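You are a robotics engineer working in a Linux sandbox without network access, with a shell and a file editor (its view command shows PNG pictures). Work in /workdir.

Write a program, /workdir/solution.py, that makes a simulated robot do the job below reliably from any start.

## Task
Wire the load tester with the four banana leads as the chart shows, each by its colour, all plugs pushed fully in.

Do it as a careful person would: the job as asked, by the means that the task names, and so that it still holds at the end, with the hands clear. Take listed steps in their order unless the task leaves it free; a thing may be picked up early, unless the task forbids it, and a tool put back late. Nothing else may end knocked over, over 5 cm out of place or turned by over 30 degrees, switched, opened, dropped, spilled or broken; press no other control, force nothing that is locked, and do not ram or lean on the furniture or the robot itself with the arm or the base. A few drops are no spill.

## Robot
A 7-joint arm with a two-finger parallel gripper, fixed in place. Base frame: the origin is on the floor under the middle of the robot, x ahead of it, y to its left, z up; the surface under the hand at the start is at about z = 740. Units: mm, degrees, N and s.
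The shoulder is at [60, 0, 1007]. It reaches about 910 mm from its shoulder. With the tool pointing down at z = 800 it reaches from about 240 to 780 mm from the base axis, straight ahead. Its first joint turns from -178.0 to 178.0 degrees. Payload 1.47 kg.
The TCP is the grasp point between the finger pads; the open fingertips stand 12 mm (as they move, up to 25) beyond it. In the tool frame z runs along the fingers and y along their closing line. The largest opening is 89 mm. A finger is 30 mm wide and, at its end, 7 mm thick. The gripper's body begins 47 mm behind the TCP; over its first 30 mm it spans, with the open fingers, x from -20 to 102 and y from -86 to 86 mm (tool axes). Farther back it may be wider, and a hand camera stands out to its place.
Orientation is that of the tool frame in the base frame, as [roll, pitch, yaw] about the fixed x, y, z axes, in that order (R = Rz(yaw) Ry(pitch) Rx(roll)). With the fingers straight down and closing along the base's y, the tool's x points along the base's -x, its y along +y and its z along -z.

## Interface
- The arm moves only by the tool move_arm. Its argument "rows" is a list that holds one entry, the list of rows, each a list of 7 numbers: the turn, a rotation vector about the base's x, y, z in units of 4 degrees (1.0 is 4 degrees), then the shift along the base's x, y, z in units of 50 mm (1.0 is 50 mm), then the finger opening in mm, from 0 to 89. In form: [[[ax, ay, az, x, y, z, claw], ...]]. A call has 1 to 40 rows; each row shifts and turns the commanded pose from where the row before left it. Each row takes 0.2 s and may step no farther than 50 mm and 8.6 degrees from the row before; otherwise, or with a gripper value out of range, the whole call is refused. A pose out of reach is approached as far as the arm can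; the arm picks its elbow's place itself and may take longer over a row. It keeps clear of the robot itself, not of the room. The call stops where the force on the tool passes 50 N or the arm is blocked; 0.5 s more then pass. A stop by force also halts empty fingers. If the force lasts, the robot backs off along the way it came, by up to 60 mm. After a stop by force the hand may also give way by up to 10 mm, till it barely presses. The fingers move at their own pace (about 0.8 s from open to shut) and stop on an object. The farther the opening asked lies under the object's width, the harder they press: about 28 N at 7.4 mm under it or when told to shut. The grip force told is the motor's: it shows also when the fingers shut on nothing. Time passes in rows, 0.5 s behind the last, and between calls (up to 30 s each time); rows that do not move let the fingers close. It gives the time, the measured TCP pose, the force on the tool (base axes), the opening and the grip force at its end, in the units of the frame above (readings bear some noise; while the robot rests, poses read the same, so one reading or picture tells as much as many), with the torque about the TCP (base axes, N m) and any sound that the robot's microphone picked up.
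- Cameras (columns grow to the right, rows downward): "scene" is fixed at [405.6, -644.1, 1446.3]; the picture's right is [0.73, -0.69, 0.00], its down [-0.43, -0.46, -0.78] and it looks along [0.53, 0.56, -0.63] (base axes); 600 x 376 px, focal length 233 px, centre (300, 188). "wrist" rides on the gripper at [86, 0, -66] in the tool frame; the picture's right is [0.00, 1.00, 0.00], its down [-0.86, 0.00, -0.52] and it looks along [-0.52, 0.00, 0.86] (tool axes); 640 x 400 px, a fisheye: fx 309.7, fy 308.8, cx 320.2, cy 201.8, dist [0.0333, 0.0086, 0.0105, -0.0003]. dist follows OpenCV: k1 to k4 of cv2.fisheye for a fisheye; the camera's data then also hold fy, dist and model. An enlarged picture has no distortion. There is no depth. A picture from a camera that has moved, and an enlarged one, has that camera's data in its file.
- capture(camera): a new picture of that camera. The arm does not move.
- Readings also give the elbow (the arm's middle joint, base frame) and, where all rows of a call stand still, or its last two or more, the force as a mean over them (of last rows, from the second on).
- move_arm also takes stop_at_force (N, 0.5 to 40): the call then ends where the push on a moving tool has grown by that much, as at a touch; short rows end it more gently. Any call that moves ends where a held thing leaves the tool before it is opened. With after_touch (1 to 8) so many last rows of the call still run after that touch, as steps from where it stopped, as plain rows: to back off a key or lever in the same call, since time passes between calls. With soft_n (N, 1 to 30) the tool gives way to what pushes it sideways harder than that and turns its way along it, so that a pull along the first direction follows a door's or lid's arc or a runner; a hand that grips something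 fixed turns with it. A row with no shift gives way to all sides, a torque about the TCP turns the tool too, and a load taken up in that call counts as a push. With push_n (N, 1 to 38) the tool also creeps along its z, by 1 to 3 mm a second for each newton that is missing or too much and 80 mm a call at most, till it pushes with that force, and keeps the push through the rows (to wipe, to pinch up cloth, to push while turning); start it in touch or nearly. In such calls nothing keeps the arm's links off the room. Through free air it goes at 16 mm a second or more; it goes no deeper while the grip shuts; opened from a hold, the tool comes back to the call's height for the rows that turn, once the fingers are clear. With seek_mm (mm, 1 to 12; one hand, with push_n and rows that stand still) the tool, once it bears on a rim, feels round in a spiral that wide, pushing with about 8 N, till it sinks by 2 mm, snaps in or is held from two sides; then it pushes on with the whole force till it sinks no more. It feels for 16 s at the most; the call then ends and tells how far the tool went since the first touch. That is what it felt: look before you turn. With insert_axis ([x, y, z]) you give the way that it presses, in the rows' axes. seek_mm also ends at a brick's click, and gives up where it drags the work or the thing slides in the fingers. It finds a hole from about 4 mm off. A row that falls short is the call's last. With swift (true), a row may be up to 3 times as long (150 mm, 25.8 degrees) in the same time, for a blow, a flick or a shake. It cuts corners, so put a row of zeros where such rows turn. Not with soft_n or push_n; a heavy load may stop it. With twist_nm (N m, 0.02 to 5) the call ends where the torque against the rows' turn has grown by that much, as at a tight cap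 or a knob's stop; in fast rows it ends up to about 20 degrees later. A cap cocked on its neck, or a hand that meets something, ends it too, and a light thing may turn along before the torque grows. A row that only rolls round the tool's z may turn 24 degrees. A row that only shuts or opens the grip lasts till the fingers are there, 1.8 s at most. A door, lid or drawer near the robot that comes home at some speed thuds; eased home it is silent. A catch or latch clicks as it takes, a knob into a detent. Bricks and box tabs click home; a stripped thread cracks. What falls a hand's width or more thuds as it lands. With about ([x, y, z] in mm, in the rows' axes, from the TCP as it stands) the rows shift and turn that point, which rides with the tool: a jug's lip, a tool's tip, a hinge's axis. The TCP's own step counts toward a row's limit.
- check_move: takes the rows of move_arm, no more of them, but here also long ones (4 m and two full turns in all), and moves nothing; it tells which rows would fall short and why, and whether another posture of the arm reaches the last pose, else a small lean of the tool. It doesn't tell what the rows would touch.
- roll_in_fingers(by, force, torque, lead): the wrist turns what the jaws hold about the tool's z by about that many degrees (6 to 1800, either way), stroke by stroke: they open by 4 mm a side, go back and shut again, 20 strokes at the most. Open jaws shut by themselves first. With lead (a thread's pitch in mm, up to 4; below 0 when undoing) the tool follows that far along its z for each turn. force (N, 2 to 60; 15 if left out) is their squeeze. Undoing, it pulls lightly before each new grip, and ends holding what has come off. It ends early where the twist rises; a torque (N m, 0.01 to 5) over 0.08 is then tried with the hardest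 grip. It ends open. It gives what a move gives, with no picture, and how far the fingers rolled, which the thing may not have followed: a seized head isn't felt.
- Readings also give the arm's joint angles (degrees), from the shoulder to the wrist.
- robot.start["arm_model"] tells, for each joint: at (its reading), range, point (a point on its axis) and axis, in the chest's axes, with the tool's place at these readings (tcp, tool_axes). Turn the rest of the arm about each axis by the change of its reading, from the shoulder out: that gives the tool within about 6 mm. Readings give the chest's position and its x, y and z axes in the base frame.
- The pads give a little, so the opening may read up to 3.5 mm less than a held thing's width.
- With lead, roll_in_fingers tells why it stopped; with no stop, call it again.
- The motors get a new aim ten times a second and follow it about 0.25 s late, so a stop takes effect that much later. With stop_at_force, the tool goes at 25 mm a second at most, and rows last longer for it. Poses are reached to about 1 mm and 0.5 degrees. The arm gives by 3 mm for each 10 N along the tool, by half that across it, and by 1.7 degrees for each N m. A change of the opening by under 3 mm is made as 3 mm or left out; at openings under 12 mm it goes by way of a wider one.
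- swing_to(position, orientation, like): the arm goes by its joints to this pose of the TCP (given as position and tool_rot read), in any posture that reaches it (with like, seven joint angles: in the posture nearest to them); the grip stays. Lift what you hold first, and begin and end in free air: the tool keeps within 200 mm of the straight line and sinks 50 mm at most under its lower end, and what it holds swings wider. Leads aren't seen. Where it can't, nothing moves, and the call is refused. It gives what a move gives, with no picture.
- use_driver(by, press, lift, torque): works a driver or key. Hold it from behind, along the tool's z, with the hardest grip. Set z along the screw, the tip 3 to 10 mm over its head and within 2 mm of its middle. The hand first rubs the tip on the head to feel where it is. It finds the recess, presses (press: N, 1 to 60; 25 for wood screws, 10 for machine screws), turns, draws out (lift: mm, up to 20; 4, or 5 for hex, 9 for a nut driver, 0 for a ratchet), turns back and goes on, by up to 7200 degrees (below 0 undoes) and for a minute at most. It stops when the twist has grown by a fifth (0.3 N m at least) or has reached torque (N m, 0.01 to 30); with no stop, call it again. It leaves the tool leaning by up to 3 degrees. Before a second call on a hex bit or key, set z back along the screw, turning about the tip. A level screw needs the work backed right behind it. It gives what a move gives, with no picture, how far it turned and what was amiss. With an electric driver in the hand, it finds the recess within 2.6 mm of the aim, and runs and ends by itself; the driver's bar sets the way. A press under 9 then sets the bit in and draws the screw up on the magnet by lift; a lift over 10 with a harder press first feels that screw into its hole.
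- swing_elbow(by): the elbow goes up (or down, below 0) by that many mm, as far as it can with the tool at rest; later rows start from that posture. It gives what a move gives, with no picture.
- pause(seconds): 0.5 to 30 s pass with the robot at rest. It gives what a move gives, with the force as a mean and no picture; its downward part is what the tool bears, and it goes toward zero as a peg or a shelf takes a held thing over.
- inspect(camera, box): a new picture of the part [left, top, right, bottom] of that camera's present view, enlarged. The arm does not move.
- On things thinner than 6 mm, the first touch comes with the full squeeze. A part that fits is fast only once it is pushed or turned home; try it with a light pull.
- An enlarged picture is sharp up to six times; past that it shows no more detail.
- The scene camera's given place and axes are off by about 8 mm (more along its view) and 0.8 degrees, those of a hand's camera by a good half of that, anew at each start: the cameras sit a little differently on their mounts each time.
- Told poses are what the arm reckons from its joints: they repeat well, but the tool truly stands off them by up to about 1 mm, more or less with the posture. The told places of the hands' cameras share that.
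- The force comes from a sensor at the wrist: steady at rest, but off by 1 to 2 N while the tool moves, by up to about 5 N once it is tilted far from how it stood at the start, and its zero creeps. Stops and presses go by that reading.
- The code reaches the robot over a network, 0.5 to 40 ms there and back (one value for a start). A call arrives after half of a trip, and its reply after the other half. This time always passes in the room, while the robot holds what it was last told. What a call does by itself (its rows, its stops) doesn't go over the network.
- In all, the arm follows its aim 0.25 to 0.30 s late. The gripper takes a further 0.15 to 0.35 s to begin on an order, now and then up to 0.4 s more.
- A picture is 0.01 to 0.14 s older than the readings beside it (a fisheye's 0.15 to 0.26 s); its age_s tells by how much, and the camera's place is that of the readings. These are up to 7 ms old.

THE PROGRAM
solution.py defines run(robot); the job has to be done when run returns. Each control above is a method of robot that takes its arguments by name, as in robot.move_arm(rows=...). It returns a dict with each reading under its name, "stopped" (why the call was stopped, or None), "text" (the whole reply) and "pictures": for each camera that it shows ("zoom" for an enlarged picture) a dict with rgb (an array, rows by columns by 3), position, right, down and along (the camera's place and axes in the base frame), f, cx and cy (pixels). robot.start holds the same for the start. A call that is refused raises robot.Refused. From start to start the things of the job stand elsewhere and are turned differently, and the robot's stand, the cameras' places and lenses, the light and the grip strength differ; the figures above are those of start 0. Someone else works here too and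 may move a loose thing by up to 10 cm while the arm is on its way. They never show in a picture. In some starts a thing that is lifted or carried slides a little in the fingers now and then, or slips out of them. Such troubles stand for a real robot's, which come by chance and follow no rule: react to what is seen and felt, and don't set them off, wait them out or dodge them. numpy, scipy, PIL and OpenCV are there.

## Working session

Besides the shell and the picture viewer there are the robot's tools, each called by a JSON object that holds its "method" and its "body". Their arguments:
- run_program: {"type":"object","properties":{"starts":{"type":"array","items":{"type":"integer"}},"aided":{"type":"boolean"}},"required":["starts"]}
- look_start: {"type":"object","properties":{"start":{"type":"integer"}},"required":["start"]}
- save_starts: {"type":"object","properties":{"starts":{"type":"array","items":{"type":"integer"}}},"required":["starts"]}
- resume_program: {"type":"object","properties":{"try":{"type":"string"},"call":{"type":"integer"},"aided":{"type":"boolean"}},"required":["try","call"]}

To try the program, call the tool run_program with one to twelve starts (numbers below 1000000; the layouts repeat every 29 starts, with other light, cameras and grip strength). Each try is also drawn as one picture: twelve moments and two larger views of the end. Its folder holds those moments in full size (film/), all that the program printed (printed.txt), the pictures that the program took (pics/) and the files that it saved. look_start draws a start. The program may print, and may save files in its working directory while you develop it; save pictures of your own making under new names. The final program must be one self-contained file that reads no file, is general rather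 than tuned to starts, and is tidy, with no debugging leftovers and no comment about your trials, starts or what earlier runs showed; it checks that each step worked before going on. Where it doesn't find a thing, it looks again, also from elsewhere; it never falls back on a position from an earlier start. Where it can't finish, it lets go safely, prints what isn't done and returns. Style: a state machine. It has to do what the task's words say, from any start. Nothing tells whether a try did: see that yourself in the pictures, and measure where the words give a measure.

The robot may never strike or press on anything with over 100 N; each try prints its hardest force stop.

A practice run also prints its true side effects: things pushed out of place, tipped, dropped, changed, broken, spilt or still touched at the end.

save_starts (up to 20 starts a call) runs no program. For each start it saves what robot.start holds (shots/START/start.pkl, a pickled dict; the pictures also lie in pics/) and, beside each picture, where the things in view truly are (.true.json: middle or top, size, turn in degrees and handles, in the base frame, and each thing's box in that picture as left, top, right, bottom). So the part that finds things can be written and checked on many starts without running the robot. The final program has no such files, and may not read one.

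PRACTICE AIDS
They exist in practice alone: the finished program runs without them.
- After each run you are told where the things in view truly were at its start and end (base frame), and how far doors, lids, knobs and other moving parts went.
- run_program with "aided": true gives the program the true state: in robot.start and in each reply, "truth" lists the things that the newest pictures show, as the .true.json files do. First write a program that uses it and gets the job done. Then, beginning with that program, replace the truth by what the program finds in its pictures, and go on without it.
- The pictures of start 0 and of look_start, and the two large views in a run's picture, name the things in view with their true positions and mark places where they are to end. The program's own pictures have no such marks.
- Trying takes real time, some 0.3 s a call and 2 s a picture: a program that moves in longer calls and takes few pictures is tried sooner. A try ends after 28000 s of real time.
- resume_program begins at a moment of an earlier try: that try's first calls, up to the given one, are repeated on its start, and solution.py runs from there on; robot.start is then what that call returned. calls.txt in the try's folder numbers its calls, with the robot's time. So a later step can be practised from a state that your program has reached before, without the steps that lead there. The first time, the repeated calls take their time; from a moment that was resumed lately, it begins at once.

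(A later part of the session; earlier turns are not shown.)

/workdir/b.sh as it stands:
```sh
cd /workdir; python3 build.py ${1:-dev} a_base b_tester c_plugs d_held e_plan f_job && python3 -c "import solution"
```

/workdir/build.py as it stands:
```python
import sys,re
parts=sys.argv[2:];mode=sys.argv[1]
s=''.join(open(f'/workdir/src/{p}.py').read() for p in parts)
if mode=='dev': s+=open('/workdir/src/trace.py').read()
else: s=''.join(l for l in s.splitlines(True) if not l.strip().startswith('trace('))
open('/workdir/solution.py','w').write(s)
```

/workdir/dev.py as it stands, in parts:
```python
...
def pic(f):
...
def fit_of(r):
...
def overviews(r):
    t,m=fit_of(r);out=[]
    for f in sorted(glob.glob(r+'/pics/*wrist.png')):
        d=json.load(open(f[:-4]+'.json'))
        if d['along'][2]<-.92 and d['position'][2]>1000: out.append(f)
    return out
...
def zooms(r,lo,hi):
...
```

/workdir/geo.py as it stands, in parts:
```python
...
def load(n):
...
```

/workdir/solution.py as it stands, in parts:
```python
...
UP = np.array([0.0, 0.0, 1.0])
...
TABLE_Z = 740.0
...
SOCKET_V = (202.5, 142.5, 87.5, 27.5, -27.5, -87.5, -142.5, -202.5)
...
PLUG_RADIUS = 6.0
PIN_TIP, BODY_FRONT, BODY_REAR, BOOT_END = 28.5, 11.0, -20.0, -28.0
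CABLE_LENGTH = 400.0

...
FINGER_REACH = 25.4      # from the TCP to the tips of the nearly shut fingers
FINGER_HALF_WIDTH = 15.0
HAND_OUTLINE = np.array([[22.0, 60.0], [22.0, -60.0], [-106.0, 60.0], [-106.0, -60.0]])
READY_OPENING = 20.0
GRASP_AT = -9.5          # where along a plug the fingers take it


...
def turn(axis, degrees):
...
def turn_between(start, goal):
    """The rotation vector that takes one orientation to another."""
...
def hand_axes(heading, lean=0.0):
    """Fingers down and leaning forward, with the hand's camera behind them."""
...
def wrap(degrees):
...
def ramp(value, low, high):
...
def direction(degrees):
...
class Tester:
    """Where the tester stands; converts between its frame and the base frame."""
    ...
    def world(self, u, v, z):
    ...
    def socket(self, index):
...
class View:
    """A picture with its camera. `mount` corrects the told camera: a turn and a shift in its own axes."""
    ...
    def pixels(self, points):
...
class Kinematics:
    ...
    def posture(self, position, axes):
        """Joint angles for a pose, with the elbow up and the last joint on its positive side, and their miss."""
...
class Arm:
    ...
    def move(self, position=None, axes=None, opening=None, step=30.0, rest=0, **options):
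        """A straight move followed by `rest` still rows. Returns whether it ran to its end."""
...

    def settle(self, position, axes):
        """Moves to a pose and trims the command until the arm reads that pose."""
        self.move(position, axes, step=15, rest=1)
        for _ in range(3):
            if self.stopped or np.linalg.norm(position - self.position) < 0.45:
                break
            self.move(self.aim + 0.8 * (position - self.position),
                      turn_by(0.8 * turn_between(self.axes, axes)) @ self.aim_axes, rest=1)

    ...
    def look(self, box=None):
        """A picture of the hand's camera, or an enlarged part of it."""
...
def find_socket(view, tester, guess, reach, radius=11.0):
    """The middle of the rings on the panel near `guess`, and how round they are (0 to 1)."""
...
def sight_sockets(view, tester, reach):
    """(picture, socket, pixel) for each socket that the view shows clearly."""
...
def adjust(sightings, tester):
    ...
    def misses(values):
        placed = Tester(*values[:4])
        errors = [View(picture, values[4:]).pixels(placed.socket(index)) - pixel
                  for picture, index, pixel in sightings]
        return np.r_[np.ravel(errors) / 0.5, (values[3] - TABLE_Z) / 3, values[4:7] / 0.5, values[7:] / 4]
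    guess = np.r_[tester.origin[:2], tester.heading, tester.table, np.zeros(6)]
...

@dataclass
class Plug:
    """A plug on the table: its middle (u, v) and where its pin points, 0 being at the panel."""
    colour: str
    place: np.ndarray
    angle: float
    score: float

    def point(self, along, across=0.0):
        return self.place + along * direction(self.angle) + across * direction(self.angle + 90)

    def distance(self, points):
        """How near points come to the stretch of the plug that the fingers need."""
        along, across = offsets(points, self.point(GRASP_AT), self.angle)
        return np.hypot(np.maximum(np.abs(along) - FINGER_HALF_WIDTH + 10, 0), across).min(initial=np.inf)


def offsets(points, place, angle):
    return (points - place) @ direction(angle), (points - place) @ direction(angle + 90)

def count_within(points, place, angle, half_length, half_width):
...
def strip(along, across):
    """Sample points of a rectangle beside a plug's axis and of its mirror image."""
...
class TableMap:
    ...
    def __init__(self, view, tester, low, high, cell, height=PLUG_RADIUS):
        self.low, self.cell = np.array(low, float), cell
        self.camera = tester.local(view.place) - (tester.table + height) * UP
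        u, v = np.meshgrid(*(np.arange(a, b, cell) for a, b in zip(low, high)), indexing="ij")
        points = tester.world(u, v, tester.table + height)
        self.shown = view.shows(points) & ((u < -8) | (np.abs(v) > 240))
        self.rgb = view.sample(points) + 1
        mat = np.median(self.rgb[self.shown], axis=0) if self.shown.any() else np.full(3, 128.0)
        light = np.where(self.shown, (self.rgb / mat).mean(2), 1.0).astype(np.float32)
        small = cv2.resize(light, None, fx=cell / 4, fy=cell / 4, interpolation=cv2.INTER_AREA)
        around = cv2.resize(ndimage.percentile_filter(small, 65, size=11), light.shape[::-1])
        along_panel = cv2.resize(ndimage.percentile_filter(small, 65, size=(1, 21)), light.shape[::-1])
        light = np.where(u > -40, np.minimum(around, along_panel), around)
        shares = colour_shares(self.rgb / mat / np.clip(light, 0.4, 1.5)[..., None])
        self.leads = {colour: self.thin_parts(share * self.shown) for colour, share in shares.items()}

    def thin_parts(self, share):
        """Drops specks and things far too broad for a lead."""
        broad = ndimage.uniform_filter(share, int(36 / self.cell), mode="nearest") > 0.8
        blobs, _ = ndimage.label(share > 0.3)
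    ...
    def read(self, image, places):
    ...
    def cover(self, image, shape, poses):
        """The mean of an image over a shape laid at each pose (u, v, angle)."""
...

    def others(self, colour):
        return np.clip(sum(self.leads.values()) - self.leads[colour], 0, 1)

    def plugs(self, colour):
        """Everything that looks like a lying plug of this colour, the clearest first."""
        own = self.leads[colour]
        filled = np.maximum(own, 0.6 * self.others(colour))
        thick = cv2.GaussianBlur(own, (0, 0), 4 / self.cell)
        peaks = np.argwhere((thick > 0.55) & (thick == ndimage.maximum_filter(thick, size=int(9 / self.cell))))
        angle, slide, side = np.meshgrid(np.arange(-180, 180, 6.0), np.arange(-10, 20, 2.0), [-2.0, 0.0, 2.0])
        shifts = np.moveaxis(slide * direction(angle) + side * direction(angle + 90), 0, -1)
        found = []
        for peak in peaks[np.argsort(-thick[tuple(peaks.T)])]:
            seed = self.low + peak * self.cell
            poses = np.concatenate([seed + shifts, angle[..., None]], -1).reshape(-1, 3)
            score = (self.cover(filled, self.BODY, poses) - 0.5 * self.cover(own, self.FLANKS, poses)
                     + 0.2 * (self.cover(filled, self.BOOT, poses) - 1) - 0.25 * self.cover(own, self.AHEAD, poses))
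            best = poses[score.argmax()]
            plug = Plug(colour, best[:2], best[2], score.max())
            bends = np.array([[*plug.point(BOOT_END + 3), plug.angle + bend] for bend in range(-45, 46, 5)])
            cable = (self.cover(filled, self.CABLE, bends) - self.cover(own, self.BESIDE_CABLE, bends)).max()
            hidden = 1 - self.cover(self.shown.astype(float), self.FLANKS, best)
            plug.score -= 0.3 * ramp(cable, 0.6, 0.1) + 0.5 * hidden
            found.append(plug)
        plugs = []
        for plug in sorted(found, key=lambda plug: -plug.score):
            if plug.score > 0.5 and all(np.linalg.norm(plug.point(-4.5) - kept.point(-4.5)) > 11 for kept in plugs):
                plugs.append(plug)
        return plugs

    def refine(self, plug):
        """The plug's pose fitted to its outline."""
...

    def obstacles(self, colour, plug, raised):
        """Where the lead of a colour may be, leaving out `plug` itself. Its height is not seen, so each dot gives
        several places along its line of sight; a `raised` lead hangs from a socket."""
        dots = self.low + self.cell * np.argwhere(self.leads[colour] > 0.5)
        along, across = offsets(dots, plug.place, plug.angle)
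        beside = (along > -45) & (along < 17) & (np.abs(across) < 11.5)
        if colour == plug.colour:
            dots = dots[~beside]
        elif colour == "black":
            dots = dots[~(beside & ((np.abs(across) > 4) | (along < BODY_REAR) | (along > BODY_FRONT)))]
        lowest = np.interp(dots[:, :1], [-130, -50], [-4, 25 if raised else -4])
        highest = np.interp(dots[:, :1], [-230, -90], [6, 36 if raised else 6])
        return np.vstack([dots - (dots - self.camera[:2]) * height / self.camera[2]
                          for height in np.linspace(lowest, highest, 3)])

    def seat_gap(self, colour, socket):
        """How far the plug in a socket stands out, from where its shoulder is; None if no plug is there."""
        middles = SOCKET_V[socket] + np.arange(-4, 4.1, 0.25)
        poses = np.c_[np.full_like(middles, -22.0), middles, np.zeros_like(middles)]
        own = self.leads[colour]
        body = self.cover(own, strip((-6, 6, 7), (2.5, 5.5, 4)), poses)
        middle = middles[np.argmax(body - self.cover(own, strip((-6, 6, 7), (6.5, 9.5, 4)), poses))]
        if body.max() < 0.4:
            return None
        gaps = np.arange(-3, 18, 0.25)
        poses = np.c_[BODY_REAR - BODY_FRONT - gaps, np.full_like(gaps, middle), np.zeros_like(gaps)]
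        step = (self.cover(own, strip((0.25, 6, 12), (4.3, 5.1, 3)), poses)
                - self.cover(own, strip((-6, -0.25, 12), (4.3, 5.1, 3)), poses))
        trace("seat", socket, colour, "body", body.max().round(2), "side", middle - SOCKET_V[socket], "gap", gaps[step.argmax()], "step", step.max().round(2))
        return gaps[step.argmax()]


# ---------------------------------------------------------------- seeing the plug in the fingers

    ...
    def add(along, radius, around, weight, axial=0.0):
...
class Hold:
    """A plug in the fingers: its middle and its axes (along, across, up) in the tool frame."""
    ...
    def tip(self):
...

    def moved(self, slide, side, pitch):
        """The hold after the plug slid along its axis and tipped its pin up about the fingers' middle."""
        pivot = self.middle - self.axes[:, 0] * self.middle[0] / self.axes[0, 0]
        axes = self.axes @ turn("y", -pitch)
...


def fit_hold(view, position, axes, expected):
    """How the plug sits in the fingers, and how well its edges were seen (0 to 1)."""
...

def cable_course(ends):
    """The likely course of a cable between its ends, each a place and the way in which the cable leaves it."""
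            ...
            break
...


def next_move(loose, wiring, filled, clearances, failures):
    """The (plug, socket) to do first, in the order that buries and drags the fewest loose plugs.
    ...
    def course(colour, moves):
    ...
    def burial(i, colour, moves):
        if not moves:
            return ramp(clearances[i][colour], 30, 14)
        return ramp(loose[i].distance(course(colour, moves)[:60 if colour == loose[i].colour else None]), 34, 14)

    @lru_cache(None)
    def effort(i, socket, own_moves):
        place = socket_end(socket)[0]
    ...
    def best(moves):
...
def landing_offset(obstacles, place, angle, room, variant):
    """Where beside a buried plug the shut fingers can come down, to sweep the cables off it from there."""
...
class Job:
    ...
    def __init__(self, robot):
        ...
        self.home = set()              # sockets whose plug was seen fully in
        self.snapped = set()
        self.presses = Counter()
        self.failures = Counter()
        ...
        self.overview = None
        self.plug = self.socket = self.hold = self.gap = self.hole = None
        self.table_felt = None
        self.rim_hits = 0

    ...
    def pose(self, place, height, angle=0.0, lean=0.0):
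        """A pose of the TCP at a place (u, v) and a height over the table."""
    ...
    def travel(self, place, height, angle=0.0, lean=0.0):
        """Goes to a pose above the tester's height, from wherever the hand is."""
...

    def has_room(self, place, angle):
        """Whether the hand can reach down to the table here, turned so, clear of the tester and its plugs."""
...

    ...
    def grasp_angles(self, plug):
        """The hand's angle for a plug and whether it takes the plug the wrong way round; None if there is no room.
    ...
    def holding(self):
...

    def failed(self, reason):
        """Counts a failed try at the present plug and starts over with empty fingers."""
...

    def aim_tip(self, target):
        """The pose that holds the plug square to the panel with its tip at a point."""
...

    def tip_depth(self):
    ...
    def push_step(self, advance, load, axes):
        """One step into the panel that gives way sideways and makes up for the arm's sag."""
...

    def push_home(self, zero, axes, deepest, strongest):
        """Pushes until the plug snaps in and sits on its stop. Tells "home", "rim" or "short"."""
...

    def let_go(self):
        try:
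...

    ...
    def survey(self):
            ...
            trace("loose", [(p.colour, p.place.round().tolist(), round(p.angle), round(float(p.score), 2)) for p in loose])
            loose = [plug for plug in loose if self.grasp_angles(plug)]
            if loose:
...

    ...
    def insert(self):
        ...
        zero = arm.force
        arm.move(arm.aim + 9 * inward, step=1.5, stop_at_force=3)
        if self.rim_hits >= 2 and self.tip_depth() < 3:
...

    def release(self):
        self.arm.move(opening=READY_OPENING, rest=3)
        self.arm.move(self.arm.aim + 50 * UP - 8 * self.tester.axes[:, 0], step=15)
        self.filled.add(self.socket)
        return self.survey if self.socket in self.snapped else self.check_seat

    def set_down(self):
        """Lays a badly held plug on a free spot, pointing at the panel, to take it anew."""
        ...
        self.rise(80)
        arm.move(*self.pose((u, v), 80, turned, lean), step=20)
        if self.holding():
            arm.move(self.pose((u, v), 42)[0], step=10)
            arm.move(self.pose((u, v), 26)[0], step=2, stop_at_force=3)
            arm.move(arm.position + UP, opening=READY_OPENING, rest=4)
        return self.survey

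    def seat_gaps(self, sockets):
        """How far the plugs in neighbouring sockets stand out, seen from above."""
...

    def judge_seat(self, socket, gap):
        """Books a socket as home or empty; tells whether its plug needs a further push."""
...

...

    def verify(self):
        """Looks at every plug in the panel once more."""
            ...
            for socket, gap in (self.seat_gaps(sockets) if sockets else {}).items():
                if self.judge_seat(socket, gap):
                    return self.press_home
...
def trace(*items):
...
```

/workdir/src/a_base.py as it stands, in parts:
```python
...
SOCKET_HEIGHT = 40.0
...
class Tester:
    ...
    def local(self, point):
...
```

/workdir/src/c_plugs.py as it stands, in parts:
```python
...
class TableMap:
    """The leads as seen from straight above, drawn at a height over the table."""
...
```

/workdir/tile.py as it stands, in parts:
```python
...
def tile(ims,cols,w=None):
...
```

View /workdir/v/x.png

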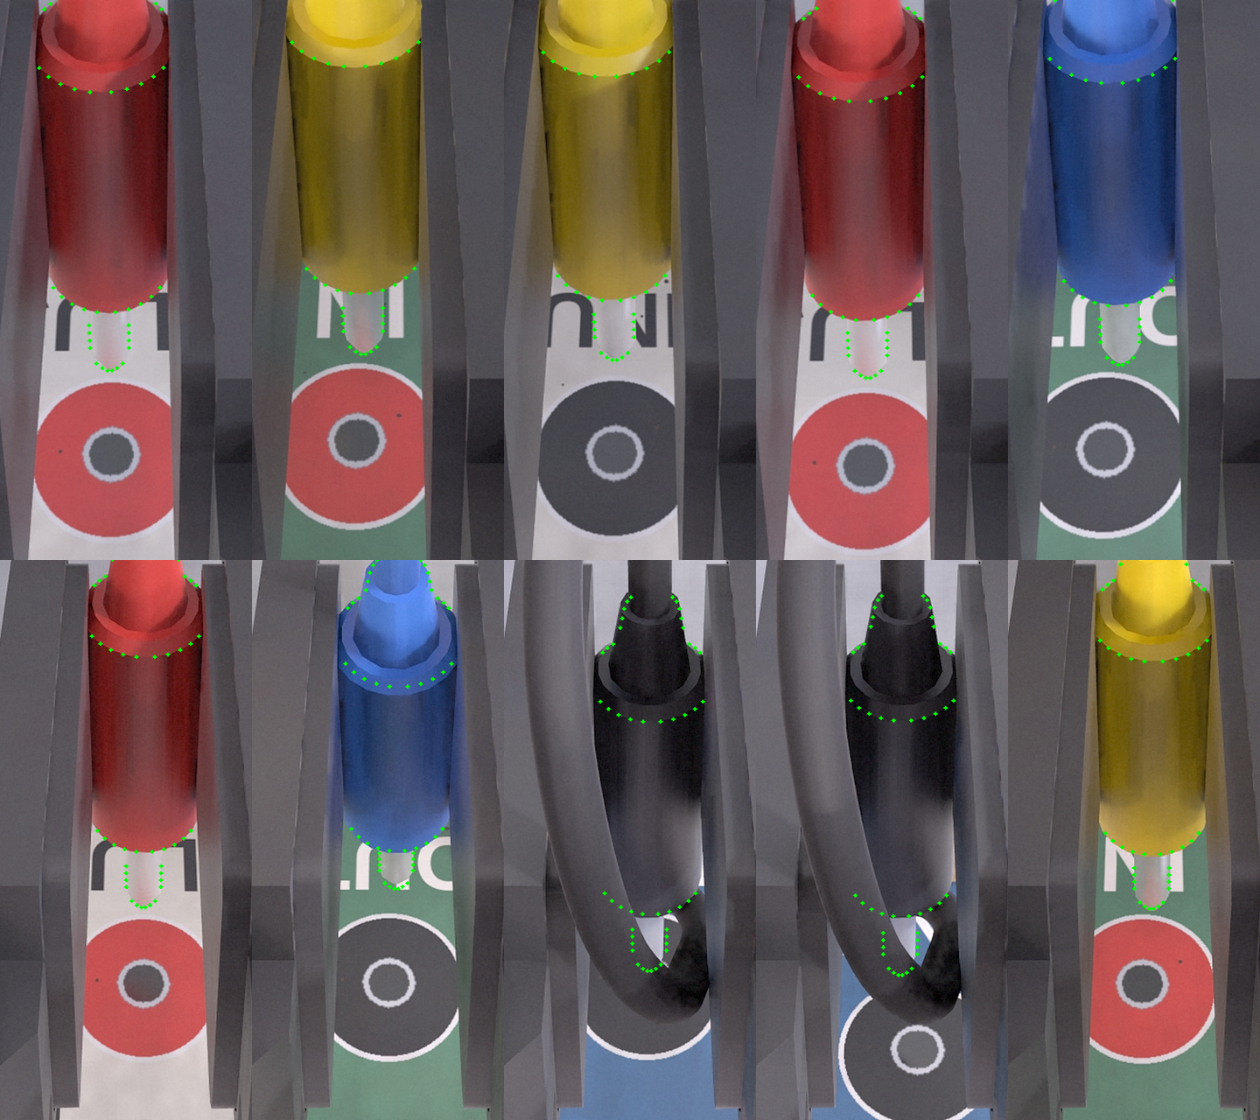

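```bash
cd /workdir && python3 - <<'E'
import json,glob
for f in sorted(glob.glob('shots/*/pics/*scene.true.json'),key=lambda s:int(s.split('/')[1])):
    d=json.load(open(f)); L=d if isinstance(d,list) else d.get('things',d)
    z=[round(t['middle'][2],1) for t in L if 'banana plug' in t.get('name','')]
    print(f.split('/')[1],sorted(set(z)),end='; ')
E
echo; cat > t9.py <<'E'
from dev import *
import solution,sys
solution.trace=lambda *a:None
def adj(sightings,tester,sig,pose_sig):
    pics=list({id(s[0]):s[0] for s in sightings});n=len(pics)
    def misses(values):
        placed = Tester(*values[:4]);off=values[10:].reshape(n,3)
        errors = [View(p, values[4:10]).pixels(placed.socket(i)+off[pics.index(id(p))]) - px for p,i,px in sightings]
        return np.r_[np.ravel(errors) / 0.5, (values[3] - TABLE_Z) / sig, values[4:7] / 0.5, values[7:10] / 4, off.ravel()/pose_sig]
    g=np.r_[tester.origin[:2], tester.heading, tester.table, np.zeros(6+3*n)]
    f=least_squares(misses,g,loss="soft_l1", f_scale=2.0)
    return f.x[:10].round(2), round(0.5*np.median(np.abs(f.fun[:2*len(sightings)])),2)
for r in sys.argv[1:]:
    t,m=fit_of(r);S=[]
    for f in sorted(glob.glob(r+'/pics/*wrist.png'))[1:6]: S+=sight_sockets(View(pic(f),m),t,5)
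    print(r,len(S))
    for sig,ps in((3,1e-3),(.3,1e-3),(.1,1e-3),(3,.5),(.5,.5)): print('  ',sig,ps,*adj(S,t,sig,ps))
E
python3 t9.py runs/013_start0 runs/014_start{2,4,7}
```

```text
runs/013_start0 27
   3 0.001 [ 5.4916e+02  3.2052e+02  4.5170e+01  7.4047e+02 -2.8000e-01  1.3000e-01
 -1.6000e-01  1.0700e+00 -5.2500e+00 -1.1900e+00] 0.12
   0.3 0.001 [ 5.4919e+02  3.2050e+02  4.5160e+01  7.4008e+02 -2.7000e-01  1.2000e-01
 -1.6000e-01  1.0700e+00 -5.4500e+00 -8.8000e-01] 0.12
   0.1 0.001 [ 5.4919e+02  3.2050e+02  4.5160e+01  7.4001e+02 -2.7000e-01  1.2000e-01
 -1.6000e-01  1.0700e+00 -5.4900e+00 -8.2000e-01] 0.12
   3 0.5 [ 5.4913e+02  3.2064e+02  4.5160e+01  7.4025e+02 -2.0000e-01  1.0000e-01
 -1.6000e-01  1.3500e+00 -4.9500e+00 -1.0900e+00] 0.04
   0.5 0.5 [ 5.4914e+02  3.2064e+02  4.5160e+01  7.4003e+02 -2.0000e-01  9.0000e-02
 -1.6000e-01  1.3500e+00 -5.0500e+00 -9.1000e-01] 0.04
runs/014_start2 28
   3 0.001 [ 2.6241e+02  5.6438e+02  9.0100e+01  7.3820e+02 -1.0000e-01  1.7000e-01
  9.0000e-02  2.6200e+00  4.0900e+00  8.8600e+00] 0.22
   0.3 0.001 [ 2.6233e+02  5.6434e+02  9.0110e+01  7.3971e+02 -1.4000e-01  1.8000e-01
  8.0000e-02  2.6000e+00  4.7800e+00  7.6400e+00] 0.18
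   0.1 0.001 [ 2.6232e+02  5.6434e+02  9.0120e+01  7.3997e+02 -1.4000e-01  1.9000e-01
  8.0000e-02  2.6000e+00  4.8900e+00  7.4300e+00] 0.17
   3 0.5 [ 2.6236e+02  5.6416e+02  9.0260e+01  7.3907e+02 -9.0000e-02  2.1000e-01
 -2.0000e-02  2.5000e+00  4.5000e+00  8.0500e+00] 0.05
   0.5 0.5 [ 2.6232e+02  5.6413e+02  9.0270e+01  7.3990e+02 -1.1000e-01  2.2000e-01
 -3.0000e-02  2.5200e+00  4.8800e+00  7.3800e+00] 0.05
runs/014_start4 28
   3 0.001 [ 5.6484e+02 -1.6123e+02  1.3000e-01  7.3936e+02  5.9000e-01 -5.5000e-01
  1.5000e-01  2.7600e+00  4.1100e+00 -2.3000e+00] 0.09
   0.3 0.001 [ 5.6483e+02 -1.6118e+02  1.4000e-01  7.3988e+02  5.8000e-01 -5.5000e-01
  1.4000e-01  2.7600e+00  4.3800e+00 -2.7200e+00] 0.12
   0.1 0.001 [ 5.6482e+02 -1.6117e+02  1.4000e-01  7.3998e+02  5.8000e-01 -5.5000e-01
  1.3000e-01  2.7600e+00  4.4300e+00 -2.8000e+00] 0.12
   3 0.5 [ 5.6477e+02 -1.6130e+02  1.8000e-01  7.3912e+02  5.8000e-01 -5.8000e-01
  1.1000e-01  2.8600e+00  3.8700e+00 -2.1600e+00] 0.05
   0.5 0.5 [ 5.6474e+02 -1.6125e+02  1.8000e-01  7.3990e+02  5.7000e-01 -5.8000e-01
  1.0000e-01  2.8800e+00  4.2400e+00 -2.7800e+00] 0.05
runs/014_start7 29
   3 0.001 [ 6.2020e+02  3.2033e+02  4.5020e+01  7.3962e+02  2.3000e-01  1.3000e-01
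 -1.1000e-01 -8.4000e-01  2.3300e+00 -6.2600e+00] 0.09
   0.3 0.001 [ 6.2017e+02  3.2035e+02  4.5020e+01  7.3992e+02  2.2000e-01  1.4000e-01
 -1.2000e-01 -8.3000e-01  2.4900e+00 -6.5000e+00] 0.09
   0.1 0.001 [ 6.2017e+02  3.2035e+02  4.5020e+01  7.3999e+02  2.2000e-01  1.4000e-01
 -1.2000e-01 -8.3000e-01  2.5300e+00 -6.5500e+00] 0.09
   3 0.5 [ 6.2027e+02  3.2025e+02  4.4970e+01  7.3888e+02  2.3000e-01  8.0000e-02
 -8.0000e-02 -6.5000e-01  1.9000e+00 -5.6900e+00] 0.04
   0.5 0.5 [ 6.2019e+02  3.2026e+02  4.4980e+01  7.3987e+02  2.1000e-01  9.0000e-02
 -8.0000e-02 -6.2000e-01  2.3600e+00 -6.4900e+00] 0.04Traceback (most recent call last):
  File "<stdin>", line 4, in <module>
KeyError: 'middle'
```

```bash
cd /workdir && cat > t10.py <<'E'
from dev import *
import sys,solution
solution.trace=print
ims=[]
for r in sys.argv[1:]:
    t,m=fit_of(r)
    for f in zooms(r,900,1200):
        P=pic(f);v=View(P,m);c=t.local(v.place)[1]
        T=TableMap(v,t,(-75,c-55),(10,c+55),.25,SOCKET_HEIGHT)
        im=(255*(np.clip(T.rgb[::-1,::-1,::-1],0,255)/255)**.7).astype(np.uint8).copy()
        for u in (0,-31): cv2.line(im,(0,int((10-u)*4)),(440,int((10-u)*4)),(0,255,0),1)
        cv2.putText(im,r[-6:]+' '+f[-12:-9],(5,330),0,.6,(255,255,255),1)
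        ims.append(cv2.resize(im,None,fx=.72,fy=.72,interpolation=cv2.INTER_AREA))
cv2.imwrite('v/x.png',tile(ims,4))
E
python3 t10.py runs/014_start7 runs/014_start2
```

```text
(no output)
```

View /workdir/v/x.png

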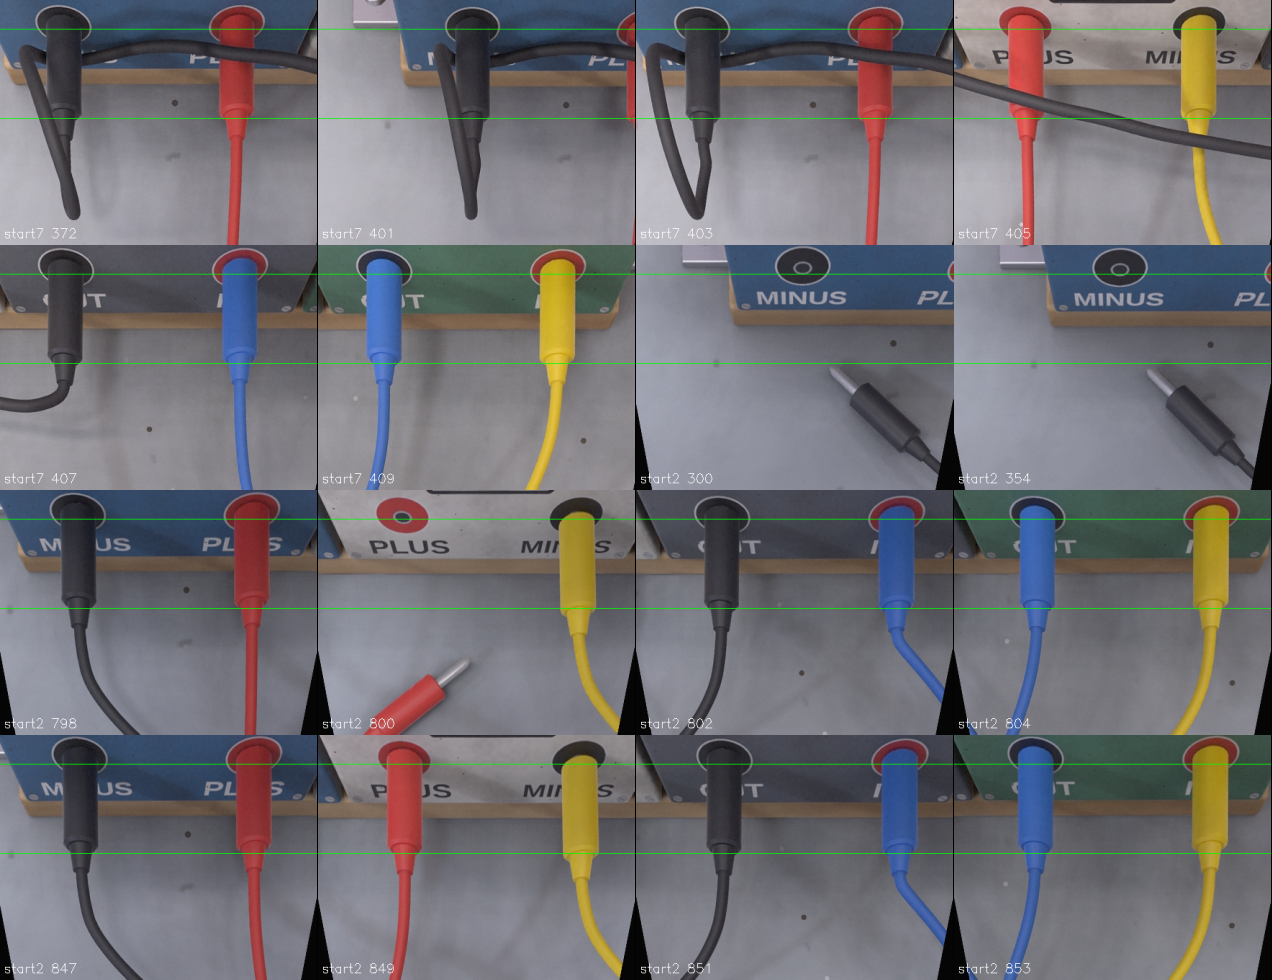

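```bash
cd /workdir && cp -r src src_v1 && python3 - <<'E'
import re
def sub(p,old,new):
    s=open(p).read(); assert s.count(old)==1,(p,old,s.count(old)); open(p,'w').write(s.replace(old,new))
def between(p,a,b,new):
    s=open(p).read(); i=s.index(a); j=s.index(b,i); open(p,'w').write(s[:i]+new+s[j:])
A,B,C,D,E,F=['src/'+n+'.py' for n in 'a_base b_tester c_plugs d_held e_plan f_job'.split()]
between(A,'FINGER_HALF_WIDTH = 15.0','\n\n# ----','''FINGER_HALF_WIDTH = 15.0
KNUCKLE = 17.0           # a finger's thickness at the height of the sockets
READY_OPENING = 20.0
GRASP_SPOTS = (-11.5, -15.0, -18.5, -24.0, -28.0)   # where along a plug the fingers may take it, the best first
''')
sub(A,'CABLE_LENGTH = 400.0','PIN_LENGTH = PIN_TIP - BODY_FRONT\nCABLE_LENGTH = 400.0')
sub(A,'''    def settle(self, position, axes):''','''    def creep(self, position, axes, force, step=5.0):
        """A slow move that ends at a touch. Returns whether it got there; one stop alone may be noise."""
        return any(self.move(position, axes, step=step, stop_at_force=force) for _ in range(2))

    def settle(self, position, axes):''')
sub(B,'(values[3] - TABLE_Z) / 3,','(values[3] - TABLE_Z) / 0.4,')
sub(C,'self.point(GRASP_AT), self.angle)','self.point(GRASP_SPOTS[0]), self.angle)')
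sub(C,'''    def plugs(self, colour):
        """Everything that looks like a lying plug of this colour, the clearest first."""
        own = self.leads[colour]
        filled = np.maximum(own, 0.6 * self.others(colour))
''','''    def follow(self, colour, place, angle):
        """How clearly a cable comes up to a place from about an angle, and the angle that fits best."""
        poses = np.array([[*place, angle + bend] for bend in range(-45, 46, 3)])
        fits = (self.cover(self.bridged[colour], self.CABLE, poses)
                - self.cover(self.leads[colour], self.BESIDE_CABLE, poses))
        return fits.max(), poses[fits.argmax(), 2]

    def cable(self, plug):
        """Spots along a plug's cable: how far behind its middle, where, and the cable's angle there."""
        place, angle = plug.point(BOOT_END + 3), plug.angle
        for along in np.arange(BOOT_END - 7, -170, -10):
            clarity, angle = self.follow(plug.colour, place, angle)
            if clarity < 0.3:
                return
            place = place - 10 * direction(angle)
            yield along, place, angle

    def plugs(self, colour):
        """Everything that looks like a lying plug of this colour, the clearest first."""
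        own, filled = self.leads[colour], self.bridged[colour]
''')
between(C,'            bends = np.array([[*plug.point(BOOT_END + 3)','            hidden =','''            cable, _ = self.follow(colour, plug.point(BOOT_END + 3), plug.angle)
''')
between(C,'    def others(self, colour):','    def follow(','')
sub(C,'''for colour, share in shares.items()}

    def thin_parts''','''for colour, share in shares.items()}
        self.any_lead = np.minimum(sum(self.leads.values()), 1)
        self.bridged = {colour: np.maximum(own, 0.6 * self.any_lead) for colour, own in self.leads.items()}

    def thin_parts''')
between(C,'        gaps = np.arange(-3, 18, 0.25)','        return gaps[step.argmax()]','''        gaps = np.arange(-3, 18, 0.25)
        edge = np.c_[np.linspace(0.25, 5, 10), np.zeros(10)]
        steps = []
        for side in (-4.7, 4.7):
            poses = np.c_[BODY_REAR - BODY_FRONT - gaps, np.full_like(gaps, middle + side), np.zeros_like(gaps)]
            step = self.cover(self.any_lead, edge, poses) - self.cover(self.any_lead, -edge, poses)
            steps.append((step.max(), gaps[step.argmax()]))
        trace("seat", socket, colour, "body", body.max().round(2), "side", middle - SOCKET_V[socket], np.round(steps, 2).tolist())
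''')
sub(C,'        return gaps[step.argmax()]','''        clear = [gap for step, gap in steps if step > 0.6] or [max(steps)[1]]
        return np.mean(clear) if np.ptp(clear) < 2 else min(clear)''')

sub(E,'''        if not moves:
            return ramp(clearances[i][colour], 30, 14)
        return ramp(loose[i].distance(course(colour, moves)[:60 if colour == loose[i].colour else None]), 34, 14)
''','''        if not moves:
            return ramp(clearances[i][colour], 30, 14)
        cable = course(colour, moves)[:60 if colour == loose[i].colour else None]
        bodies = seated_outlines(socket for _, socket in moves)
        return ramp(loose[i].distance(cable), 34, 14) + 0.6 * ramp(loose[i].distance(bodies), 34, 26)
''')
sub(E,'''def cable_course(ends):''','''@dataclass
class Grip:
    """How the fingers take a lead on the table: where along it, at which place and hand angle, how wide open,
    and whether the wrong way round."""
    along: float
    place: np.ndarray
    angle: float
    opening: float
    reverse: bool


def seated_outlines(sockets):
    """Points (u, v) around the plugs in these sockets."""
    corners = ((-5, PLUG_RADIUS), (-18, PLUG_RADIUS), (BODY_REAR - BODY_FRONT, PLUG_RADIUS), (BOOT_END - BODY_FRONT, 3))
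    return np.array([(u, SOCKET_V[socket] + side * half) for socket in sockets
                     for u, half in corners for side in (-1, 1)]).reshape(-1, 2)


def cable_course(ends):''')

sub(F,'self.plug = self.socket = self.hold = self.gap = self.hole = None\n        self.table_felt = None\n        self.rim_hits = 0',
 '''self.plug = self.socket = self.hold = self.hole = self.gap = None
        self.eye = None                # the camera's place in the tool frame
        self.table_felt = None
        self.aims = 0                  # tries at the present socket with the present hold
        self.rim_hits = 0''')
between(F,'    def has_room(self, place, angle):','    def obstacles(self','''    def tip_pose(self, place, clearance, angle, lean):
        """The pose with the pads' lower ends over a place, their lowest corner a clearance over the table."""
        cos, sin = direction(lean)
        return self.pose(place - 20 * sin * direction(angle),
                         clearance + FINGER_REACH * cos + FINGER_HALF_WIDTH * sin, angle, lean)

    def has_room(self, place, angle, opening=READY_OPENING):
        """Whether the hand can reach down to the table here, turned so, clear of the tester and its plugs."""
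        cos, sin = direction(angle)
        outline = np.array([[21, 56], [3, 57 + 0.45 * opening], [-110, 30]])
        if place[0] + (outline @ [cos, abs(sin)]).max() > -4:
            return False
        x, y, _ = self.tester.world(*place, 0.0) - self.kinematics.point[1]
        wrist_turn = wrap(self.tester.heading - np.degrees(np.arctan2(y, x))) + angle
        return wrist_turn > -13 and angle < 176 and not count_within(
            seated_outlines(self.filled), place - 2 * direction(angle), angle,
            FINGER_HALF_WIDTH + 4.5, opening / 2 + KNUCKLE + 2)

    def lean_to_reach(self, grip):
        for lean in (5.0, 9.0, 13.0):
            if self.kinematics.posture(*self.pose(grip.place, 45, grip.angle, lean))[1] < 0.5:
                break
        return lean

    def easiest_grip(self, spots):
        """The grip with room that is nearest the best spot and least askew; None if there is none.
        Closing fingers turn what lies askew between them."""
        options = []
        for (along, place, heading), reverse, skew in itertools.product(spots, (False, True), range(-40, 41, 4)):
            grip = Grip(along, place, (heading + 180 * reverse + skew + 90) % 360 - 90,
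                        READY_OPENING + 34 * abs(direction(skew)[1]), reverse)
            if self.has_room(place, grip.angle, grip.opening):
                options.append((abs(skew) + 36 * reverse + np.interp(along, [-170, -24, -18.5, 0], [130, 52, 26, 0]),
                                grip))
        return min(options, key=lambda option: option[0])[1] if options else None

    def plug_grip(self, plug):
        return self.easiest_grip([(along, plug.point(along), plug.angle) for along in GRASP_SPOTS])

    def cable_grip(self, plug):
        return self.easiest_grip(self.overview.cable(plug))

    def touch_down(self, grip, lean):
        """Lowers the open fingers till they touch; tells how high over the table they then stand."""
        arm = self.arm
        above = self.tip_pose(grip.place, 15, grip.angle, lean)
        if arm.creep(*above, force=8):
            arm.settle(*above)
            for force in (3, 4):
                arm.move(arm.aim - 20 * UP, step=2, stop_at_force=force)
                if arm.position[2] < above[0][2] - 14:
                    break
        stand = arm.position[2] - above[0][2] + 15
        trace("stand", round(stand, 1))
        arm.move(arm.position + (1.0 if stand < 2.2 else 0.3) * UP)
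        return stand

''')
between(F,'    def failed(self, reason):','    def aim_tip','''    def start_over(self):
        """Counts a failed try at the present plug and goes back to the survey with empty fingers."""
        trace("FAILED", self.plug.colour, self.arm.width)
        self.failures[self.plug.colour] += 1
        self.arm.move(self.arm.position, opening=max(READY_OPENING, self.arm.opening), rest=3)
        return self.survey

    def take_anew(self):
        """Gives up the present hold; what is still in the fingers is laid down, not dropped."""
        if self.arm.width < 1.5:
            return self.start_over()
        self.failures[self.plug.colour] += 1
        return self.set_down

''')
between(F,'    def push_home(self','    def let_go','''    def push_home(self, zero, axes, strongest):
        """Pushes until the plug has snapped in and sits on its stop. Tells "home", "rim" or "short"."""
        inward = self.tester.axes[:, 0]
        outcome, snapped = "short", False
        for _ in range(45):
            load = self.arm.force - zero
            push, depth = -load @ inward, self.tip_depth()
            snapped |= self.arm.snapped
            trace("  push", self.tester.local(self.arm.position + self.arm.axes @ self.hold.tip()).round(1), (load @ self.tester.axes).round(1), "SNAP" * self.arm.snapped)
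            if snapped and push > 19 and depth > PIN_LENGTH - 0.7:
                outcome = "home"
            elif push > 7 and depth < 2.5 or push > 18 and depth < 6:
                outcome = "rim"
            if outcome != "short" or push > strongest or depth > PIN_LENGTH + 6:
                break
            self.push_step(2.2 if push < 6 else 1.8, load, axes)
        trace("OUTCOME", self.socket, outcome, round(depth, 1), round(push))
        self.arm.move(self.arm.position + 0.5 * inward, axes, rest=2)
        return outcome

''')
sub(F,'        self.snapped = set()\n','')
between(F,'            loose = [plug for plug in loose if self.grasp_angles(plug)]','    def set_down(self):','''            loose = [plug for plug in loose if self.plug_grip(plug) or self.cable_grip(plug)]
            if loose:
                clearances = [{colour: plug.distance(dots)
                               for colour, dots in self.obstacles(self.overview, plug).items()} for plug in loose]
                self.plug, self.socket = next_move(loose, self.wiring, self.filled, clearances, self.failures)
                stuck = self.failures[self.plug.colour] % 4 == 3
                return self.grasp if self.plug_grip(self.plug) and not stuck else self.tow
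        return self.verify

    def tow(self):
        """Pulls a hemmed-in or buried plug into the open by its cable."""
        arm = self.arm
        grip = self.cable_grip(self.plug)
        trace("TOW", grip)
        if grip:
            lean = self.lean_to_reach(grip)
            self.travel(grip.place, 125, grip.angle, lean)
            arm.move(*self.tip_pose(grip.place, 52, grip.angle, lean), opening=grip.opening)
            if self.touch_down(grip, lean) < 5.5:
                arm.move(opening=0.0, rest=3)
                away = grip.place - self.plug.place
                goal = grip.place + 35 * away / np.linalg.norm(away) - [45 * ramp(grip.place[0], -150, -100), 0]
                goal = np.clip(goal, (-240, -280), (grip.place[0], 280))
                trace("TOW width", arm.width, goal.round())
                arm.creep(*self.tip_pose(goal, 7, grip.angle, lean), force=6)
        return self.start_over()

    def look_closely(self):
        """The chosen plug measured from near by and the cables around it; None if it is not there."""
        grip = self.plug_grip(self.plug)
        lean = self.lean_to_reach(grip) - 5
        self.travel(self.plug.point(-5) + (15 - 2 * lean) * direction(grip.angle), 125, grip.angle, lean)
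        place = self.plug.place
        table = TableMap(self.arm.look([190, 20, 450, 280]), self.tester, place - 75, place + 75, 0.5)
        near = [plug for plug in table.plugs(self.plug.colour) if np.linalg.norm(plug.place - place) < 25]
        if not near:
            return None
        plug = table.refine(min(near, key=lambda plug: np.linalg.norm(plug.place - place)))
        trace("plug", plug.colour, plug.place.round(1), round(plug.angle, 1), round(plug.score, 2))
        return plug, np.vstack(list(self.obstacles(table, plug).values()))

    def sweep(self, grip, lean, obstacles):
        """Pushes the cables off a plug with shut fingers that pass just over it. Gives the way they came."""
        arm = self.arm
        offset = landing_offset(obstacles, grip.place, grip.angle, lambda spot: self.has_room(spot, grip.angle, 0.0),
                                self.failures[self.plug.colour])
        trace("SWEEP", offset.round())
        over_plug = 2 * PLUG_RADIUS + 1.2
        arm.move(*self.tip_pose(grip.place + offset, 60, grip.angle, lean), opening=0.0, rest=3)
        arm.creep(*self.tip_pose(grip.place + offset, over_plug, grip.angle, lean), force=5)
        position, _ = self.tip_pose(grip.place, over_plug, grip.angle, lean)
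        arm.move(np.r_[position[:2], arm.position[2]], step=4, stop_at_force=10)
        arm.move(opening=grip.opening, rest=4)
        return offset

    def grasp(self):
        """Takes the plug by its body and draws it clear of the cables and plugs above it."""
        arm = self.arm
        seen = self.look_closely()
        if seen is None:
            self.mirages.append(self.plug)
            return self.start_over()
        plug, obstacles = seen
        grip = self.plug_grip(plug)
        if grip is None:
            return self.tow
        self.plug = plug
        lean = self.lean_to_reach(grip)
        back = plug.point(PIN_TIP)[0] + 44
        hits = count_within(obstacles, grip.place, grip.angle, FINGER_HALF_WIDTH + 2, grip.opening / 2 + 8)
        trace("grasp at", grip.along, "angle", round(grip.angle), "REVERSE" * grip.reverse, "lean", lean, "opening", round(grip.opening), "hits", hits)
        if hits > 12:
            offset = self.sweep(grip, lean, obstacles)
            back = max(back, min(60.0, 25 - min(0.0, offset @ direction(plug.angle)), grip.place[0] + 210))
        else:
            arm.move(*self.tip_pose(grip.place, 52, grip.angle, lean), opening=grip.opening)
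        stand = self.touch_down(grip, lean)
        if stand > 5.5:
            return self.start_over()
        arm.move(opening=0.0, rest=3)
        if not self.holding():
            return self.start_over()
        self.table_felt = self.tester.table + (stand if stand < 2.2 else 0.0)
        level = turn("z", self.tester.heading + grip.angle + 180 * grip.reverse)
        middle = self.tester.world(*grip.place, self.table_felt + PLUG_RADIUS) - grip.along * level[:, 0]
        self.hold = Hold(arm.axes.T @ (middle - arm.position) * [1, 0, 1], arm.axes.T @ level)
        self.aims = self.rim_hits = 0
        if back > 0:
            way = level[:, 0] + self.tester.axes[:, 0] * (1.0 if abs(plug.angle) < 70 else 3.0)
            arm.move(arm.aim + 8 * UP - back * way / np.linalg.norm(way), step=10)
        firm = not grip.reverse and grip.along > BODY_REAR and stand < 2.2 and lean < 10
        return self.carry if firm else self.set_down

    def carry(self):
        """Lifts the plug over the others and brings it before its socket."""
        arm = self.arm
        position, axes = self.aim_tip(self.tester.socket(self.socket) - 32 * self.tester.axes[:, 0] + 24 * UP)
        for goal, turned, step in ((np.r_[arm.aim[:2], position[2]], None, 15), (position, axes, 20)):
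            if not (arm.move(goal, turned, step=step) and self.holding()):
                return self.take_anew()
        return self.align

    def align(self):
        """Sees pin and socket in one picture through the gap between the fingers."""
        arm = self.arm
        self.aims += 1
        socket = self.tester.socket(self.socket) + (self.table_felt - self.tester.table) * UP
        for standoff in (16.5, 14.5, 19, 16) if self.aims <= 5 else ():
            arm.move(*self.aim_tip(socket - standoff * self.tester.axes[:, 0]), step=10, rest=2)
            if not self.holding():
                break
            view = arm.look([254, 228, 386, 360])
            hold, clarity = fit_hold(view, arm.position, arm.axes, self.hold)
            hole, roundness = find_socket(view, self.tester, socket, 4, 5.0)
            trace("ALIGN", self.socket, "tip", self.tester.local(arm.position + arm.axes @ hold.tip()).round(1), "hole", self.tester.local(hole).round(1), round(roundness, 2), "felt z", socket[2].round(1), "hold", hold.middle.round(1))
            if clarity < 0.52:
                continue
            tipped = np.linalg.norm(turn_between(self.hold.axes, hold.axes))
            self.hold = hold
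            if not hold.fit_to_plug_in():
                break
            if roundness > 0.5 and tipped < 3:
                self.hole = hole if self.rim_hits else np.r_[hole[:2], 0.5 * (socket[2] + hole[2])]
                self.eye = arm.axes.T @ (view.place - arm.position)
                return self.feel
        return self.take_anew()

    def feel(self):
        """Touches the panel above the hole with the pin, as the picture does not tell how far off its tip is."""
        arm = self.arm
        inward = self.tester.axes[:, 0]
        position, axes = self.aim_tip(self.hole - 8 * inward + 9 * UP)
        arm.move(position, axes, step=10, rest=3)
        zero = arm.force
        arm.move(position + 20 * inward, step=1.5, stop_at_force=3, rest=0)
        arm.move(arm.aim + 0.8 * inward, rest=2)
        while (zero - arm.force) @ inward < 1.5:
            if self.tip_depth() > 12 or not self.holding() or not arm.move(arm.aim + inward, rest=2):
                arm.move(position, step=5)
                return self.take_anew()
        error = self.tip_depth()
        trace("FEEL", round(error, 1), round((zero - arm.force) @ inward, 1))
        sight = self.hold.tip() - self.eye
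        self.hold = Hold(self.hold.middle - sight * error / (inward @ arm.axes @ sight), self.hold.axes)
        arm.move(arm.position - 4 * inward, step=4)
        return self.insert if abs(error) < 3 else self.align

    def insert(self):
        """Leads the pin into the hole and pushes it home."""
        arm = self.arm
        inward = self.tester.axes[:, 0]
        position, axes = self.aim_tip(self.hole - 4 * inward)
        arm.settle(position, axes)
        arm.move(rest=3)
        zero = arm.force
        arm.move(arm.aim + 9 * inward, step=1.5, stop_at_force=3)
        if self.rim_hits >= 2 and self.tip_depth() < 2.5:
            arm.move(rest=3, push_n=5, seek_mm=4, insert_axis=inward.tolist())
            arm.move(axes=axes)
        arm.move(rest=2)
        outcome = self.push_home(zero, axes, strongest=34) if self.holding() else "rim"
        if outcome == "rim":
            self.rim_hits += 1
            arm.move(arm.aim - 10 * inward, step=4)
            return self.align
        self.release()
        self.filled.add(self.socket)
        return self.survey if outcome == "home" else self.check_seat

''')
sub(F,'''    def let_go(self):''','''    def release(self):
        self.arm.move(opening=READY_OPENING, rest=3)
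        self.arm.move(self.arm.aim + 50 * UP - 8 * self.tester.axes[:, 0], step=15)

    def let_go(self):''')
sub(F,'''        if self.holding():
            arm.move(self.pose((u, v), 42)[0], step=10)
            arm.move(self.pose((u, v), 26)[0], step=2, stop_at_force=3)
            arm.move(arm.position + UP, opening=READY_OPENING, rest=4)
''','''        arm.creep(*self.tip_pose(np.array([u, v]), 1.0, turned, lean), force=3, step=4)
        arm.move(arm.position + UP, opening=READY_OPENING, rest=4)
''')
sub(F,'arm.move(*self.pose((u, v), 80, turned, lean), step=20)','arm.move(*self.tip_pose(np.array([u, v]), 55, turned, lean), step=20)')
between(F,'    def judge_seat','    def verify','''    def needs_press(self, socket, gap, doubted=False):
        """Books a socket as home or empty; tells whether its plug needs a further push."""
        pressed = self.presses[socket]
        if gap is None:
            self.filled.discard(socket)
        elif gap < (2.2 if pressed else 1.4) and (pressed or not doubted):
            self.home.add(socket)
        elif pressed < 3:
            self.socket, self.gap = socket, gap
            return True
        return False

    def check_seat(self):
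        gap = self.seat_gaps([self.socket])[self.socket]
        return self.press_home if self.needs_press(self.socket, gap, doubted=True) else self.survey

    def press_home(self):
        """Sets the fingers around the plug's boot, so that they push on its shoulder and cannot slide."""
        arm = self.arm
        self.presses[self.socket] += 1
        level = hand_axes(0, 5).T
        self.hold = Hold(level @ [FINGER_HALF_WIDTH - BODY_REAR, 0, 0] + [0, 0, 17], level)
        depth = PIN_LENGTH - self.gap - 3
        position, axes = self.aim_tip(self.tester.socket(self.socket) + depth * self.tester.axes[:, 0])
        arm.move(position + 30 * UP, axes)
        if arm.creep(position, axes, force=6):
            arm.settle(position, axes)
            arm.move(rest=3)
            zero = arm.force
            arm.move(opening=7.5, rest=3)
            trace("PRESS width", arm.width)
            self.push_home(zero, axes, strongest=28 + 6 * min(self.presses[self.socket], 2))
        self.release()
        return self.check_seat

''')
sub(F,'if self.judge_seat(socket, gap):','if self.needs_press(socket, gap):')
sub(D,'''    def moved(self''','''    def fit_to_plug_in(self):
        """Whether the hand need not lean much, and the fingers hold enough of the body yet stay off the panel."""
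        lean = np.degrees(np.arcsin(self.axes[2, 0]))
        ahead = (self.middle - [0, 0, 20]) @ self.axes[:, 0]
        trace("lean", round(lean, 1), "front", round(ahead, 1))
        return -5 < lean < 19 and 5.5 < ahead < 24

    def moved(self''')
sub(F,', step=1.5, stop_at_force=3, rest=0)',', step=1.5, stop_at_force=3)')
E
sh b.sh && python3 -m pyflakes solution.py 2>&1 | head; grep -n "GRASP_AT\|snapped\|self.lost\|self.failed\|HAND_OUTLINE\|others(" solution.py | cut -c1-140
cat > sm.py <<'E'
import sys,re
for r in sys.argv[1:]:
    print('---',r.split('/')[-1]);line='';seats=[]
    for l in open(r+'/log.txt'):
        w=l.split()
        if l.startswith(('plug ','TOW Grip','TOW None')) and line: print(line);line=''
        n=lambda s:re.findall(r'-?\d+\.?\d*',s)
        if l.startswith('plug '): a=n(l);line+='%s(%.0f,%.0f)%.0f° '%(w[1][:3],*map(float,a[:3]))
        elif l.startswith('grasp at'):
            a=n(l);line+=('@%s '%a[0] if a[0]!='-11.5' else '')+('REV ' if 'REV' in l else '')+('L%s '%a[2] if a[2]!='5.0' else '')+('o%s '%a[3] if a[3]!='20' else '')
        elif l.startswith('SWEEP'): line+='sw(%s) '%','.join(x.rstrip('.') for x in n(l))
        elif l.startswith('stand'): line+='s%s '%w[1]
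        elif l.startswith('hold'): a=n(l);line+='h[%.1f %.1f %.0f]%s '%(*map(float,a[:3]),a[3])
        elif l.startswith('FEEL'): line+='f%s '%w[1]
        elif l.startswith('OUTCOME'): line+='>%s '%' '.join(w[1:])
        elif l.startswith(('FAILED','SET DOWN','PRESS','TOW')): line+=re.sub(r'np.float64|array|\s+',' ',l.strip())[:110]+' '
        elif l.startswith('seat'): a=n(l);seats.append('%s:%s/%s'%(a[0],a[4],a[6]))
        elif l.startswith('  push') and 'SNAP' in l: line+='snap '
        elif l.startswith('   move') and 'stopped' in l and 'changed by as much' not in l: line+='STOP{%s} '%l[l.index('stopped')+8:].strip()[:50]
    print(line);print('seats',' '.join(seats))
E
python3 - <<'E'
from dev import *
import solution;solution.trace=lambda *a:None
for r,w in (('runs/014_start7','black red red yellow black blue blue yellow'),('runs/014_start2','black red red yellow black blue blue yellow')):
    t,m=fit_of(r);w=w.split()
    for f in zooms(r,900,1200):
        v=View(pic(f),m);c=t.local(v.place)[1]
        T=TableMap(v,t,(-75,c-55),(0,c+55),.25,SOCKET_HEIGHT)
        print([(s,T.seat_gap(w[s],s)) for s in range(8) if abs(SOCKET_V[s]-c)<40],end=' ')
E
```

```text
python3.13: No module named pyflakes
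186:        self.snapped = any(line.startswith("heard") and ("snap" in line or "click" in line)
202:        trace("   move", position.round(1), "err", (self.position - position).round(1), turn_between(axes, self.axes).round(1), "F", sel
882:        """Pushes until the plug has snapped in and sits on its stop. Tells "home", "rim" or "short"."""
884:        outcome, snapped = "short", False
888:            snapped |= self.arm.snapped
889:            trace("  push", self.tester.local(self.arm.position + self.arm.axes @ self.hold.tip()).round(1), (load @ self.tester.axes).r
890:            if snapped and push > 19 and depth > PIN_LENGTH - 0.7:
[(0, np.float64(0.5)), (1, np.float64(-0.125))] [(0, np.float64(1.25))] [(0, np.float64(0.75)), (1, np.float64(0.375))] [(2, np.float64(-0.5)), (3, np.float64(-0.25))] [(4, np.float64(0.25)), (5, np.float64(-0.625))] [(6, np.float64(-0.375)), (7, np.float64(-0.125))] [(0, None)] [(0, None)] [(0, np.float64(-0.625)), (1, np.float64(-0.875))] [(2, None), (3, np.float64(2.25))] [(4, np.float64(0.25)), (5, np.float64(0.5))] [(6, np.float64(0.25)), (7, np.float64(0.0))] [(0, np.float64(-1.0)), (1, np.float64(-1.125))] [(2, np.float64(-0.25)), (3, np.float64(2.0))] [(4, np.float64(0.25)), (5, np.float64(0.125))] [(6, np.float64(-1.0)), (7, np.float64(-1.125))] 
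```

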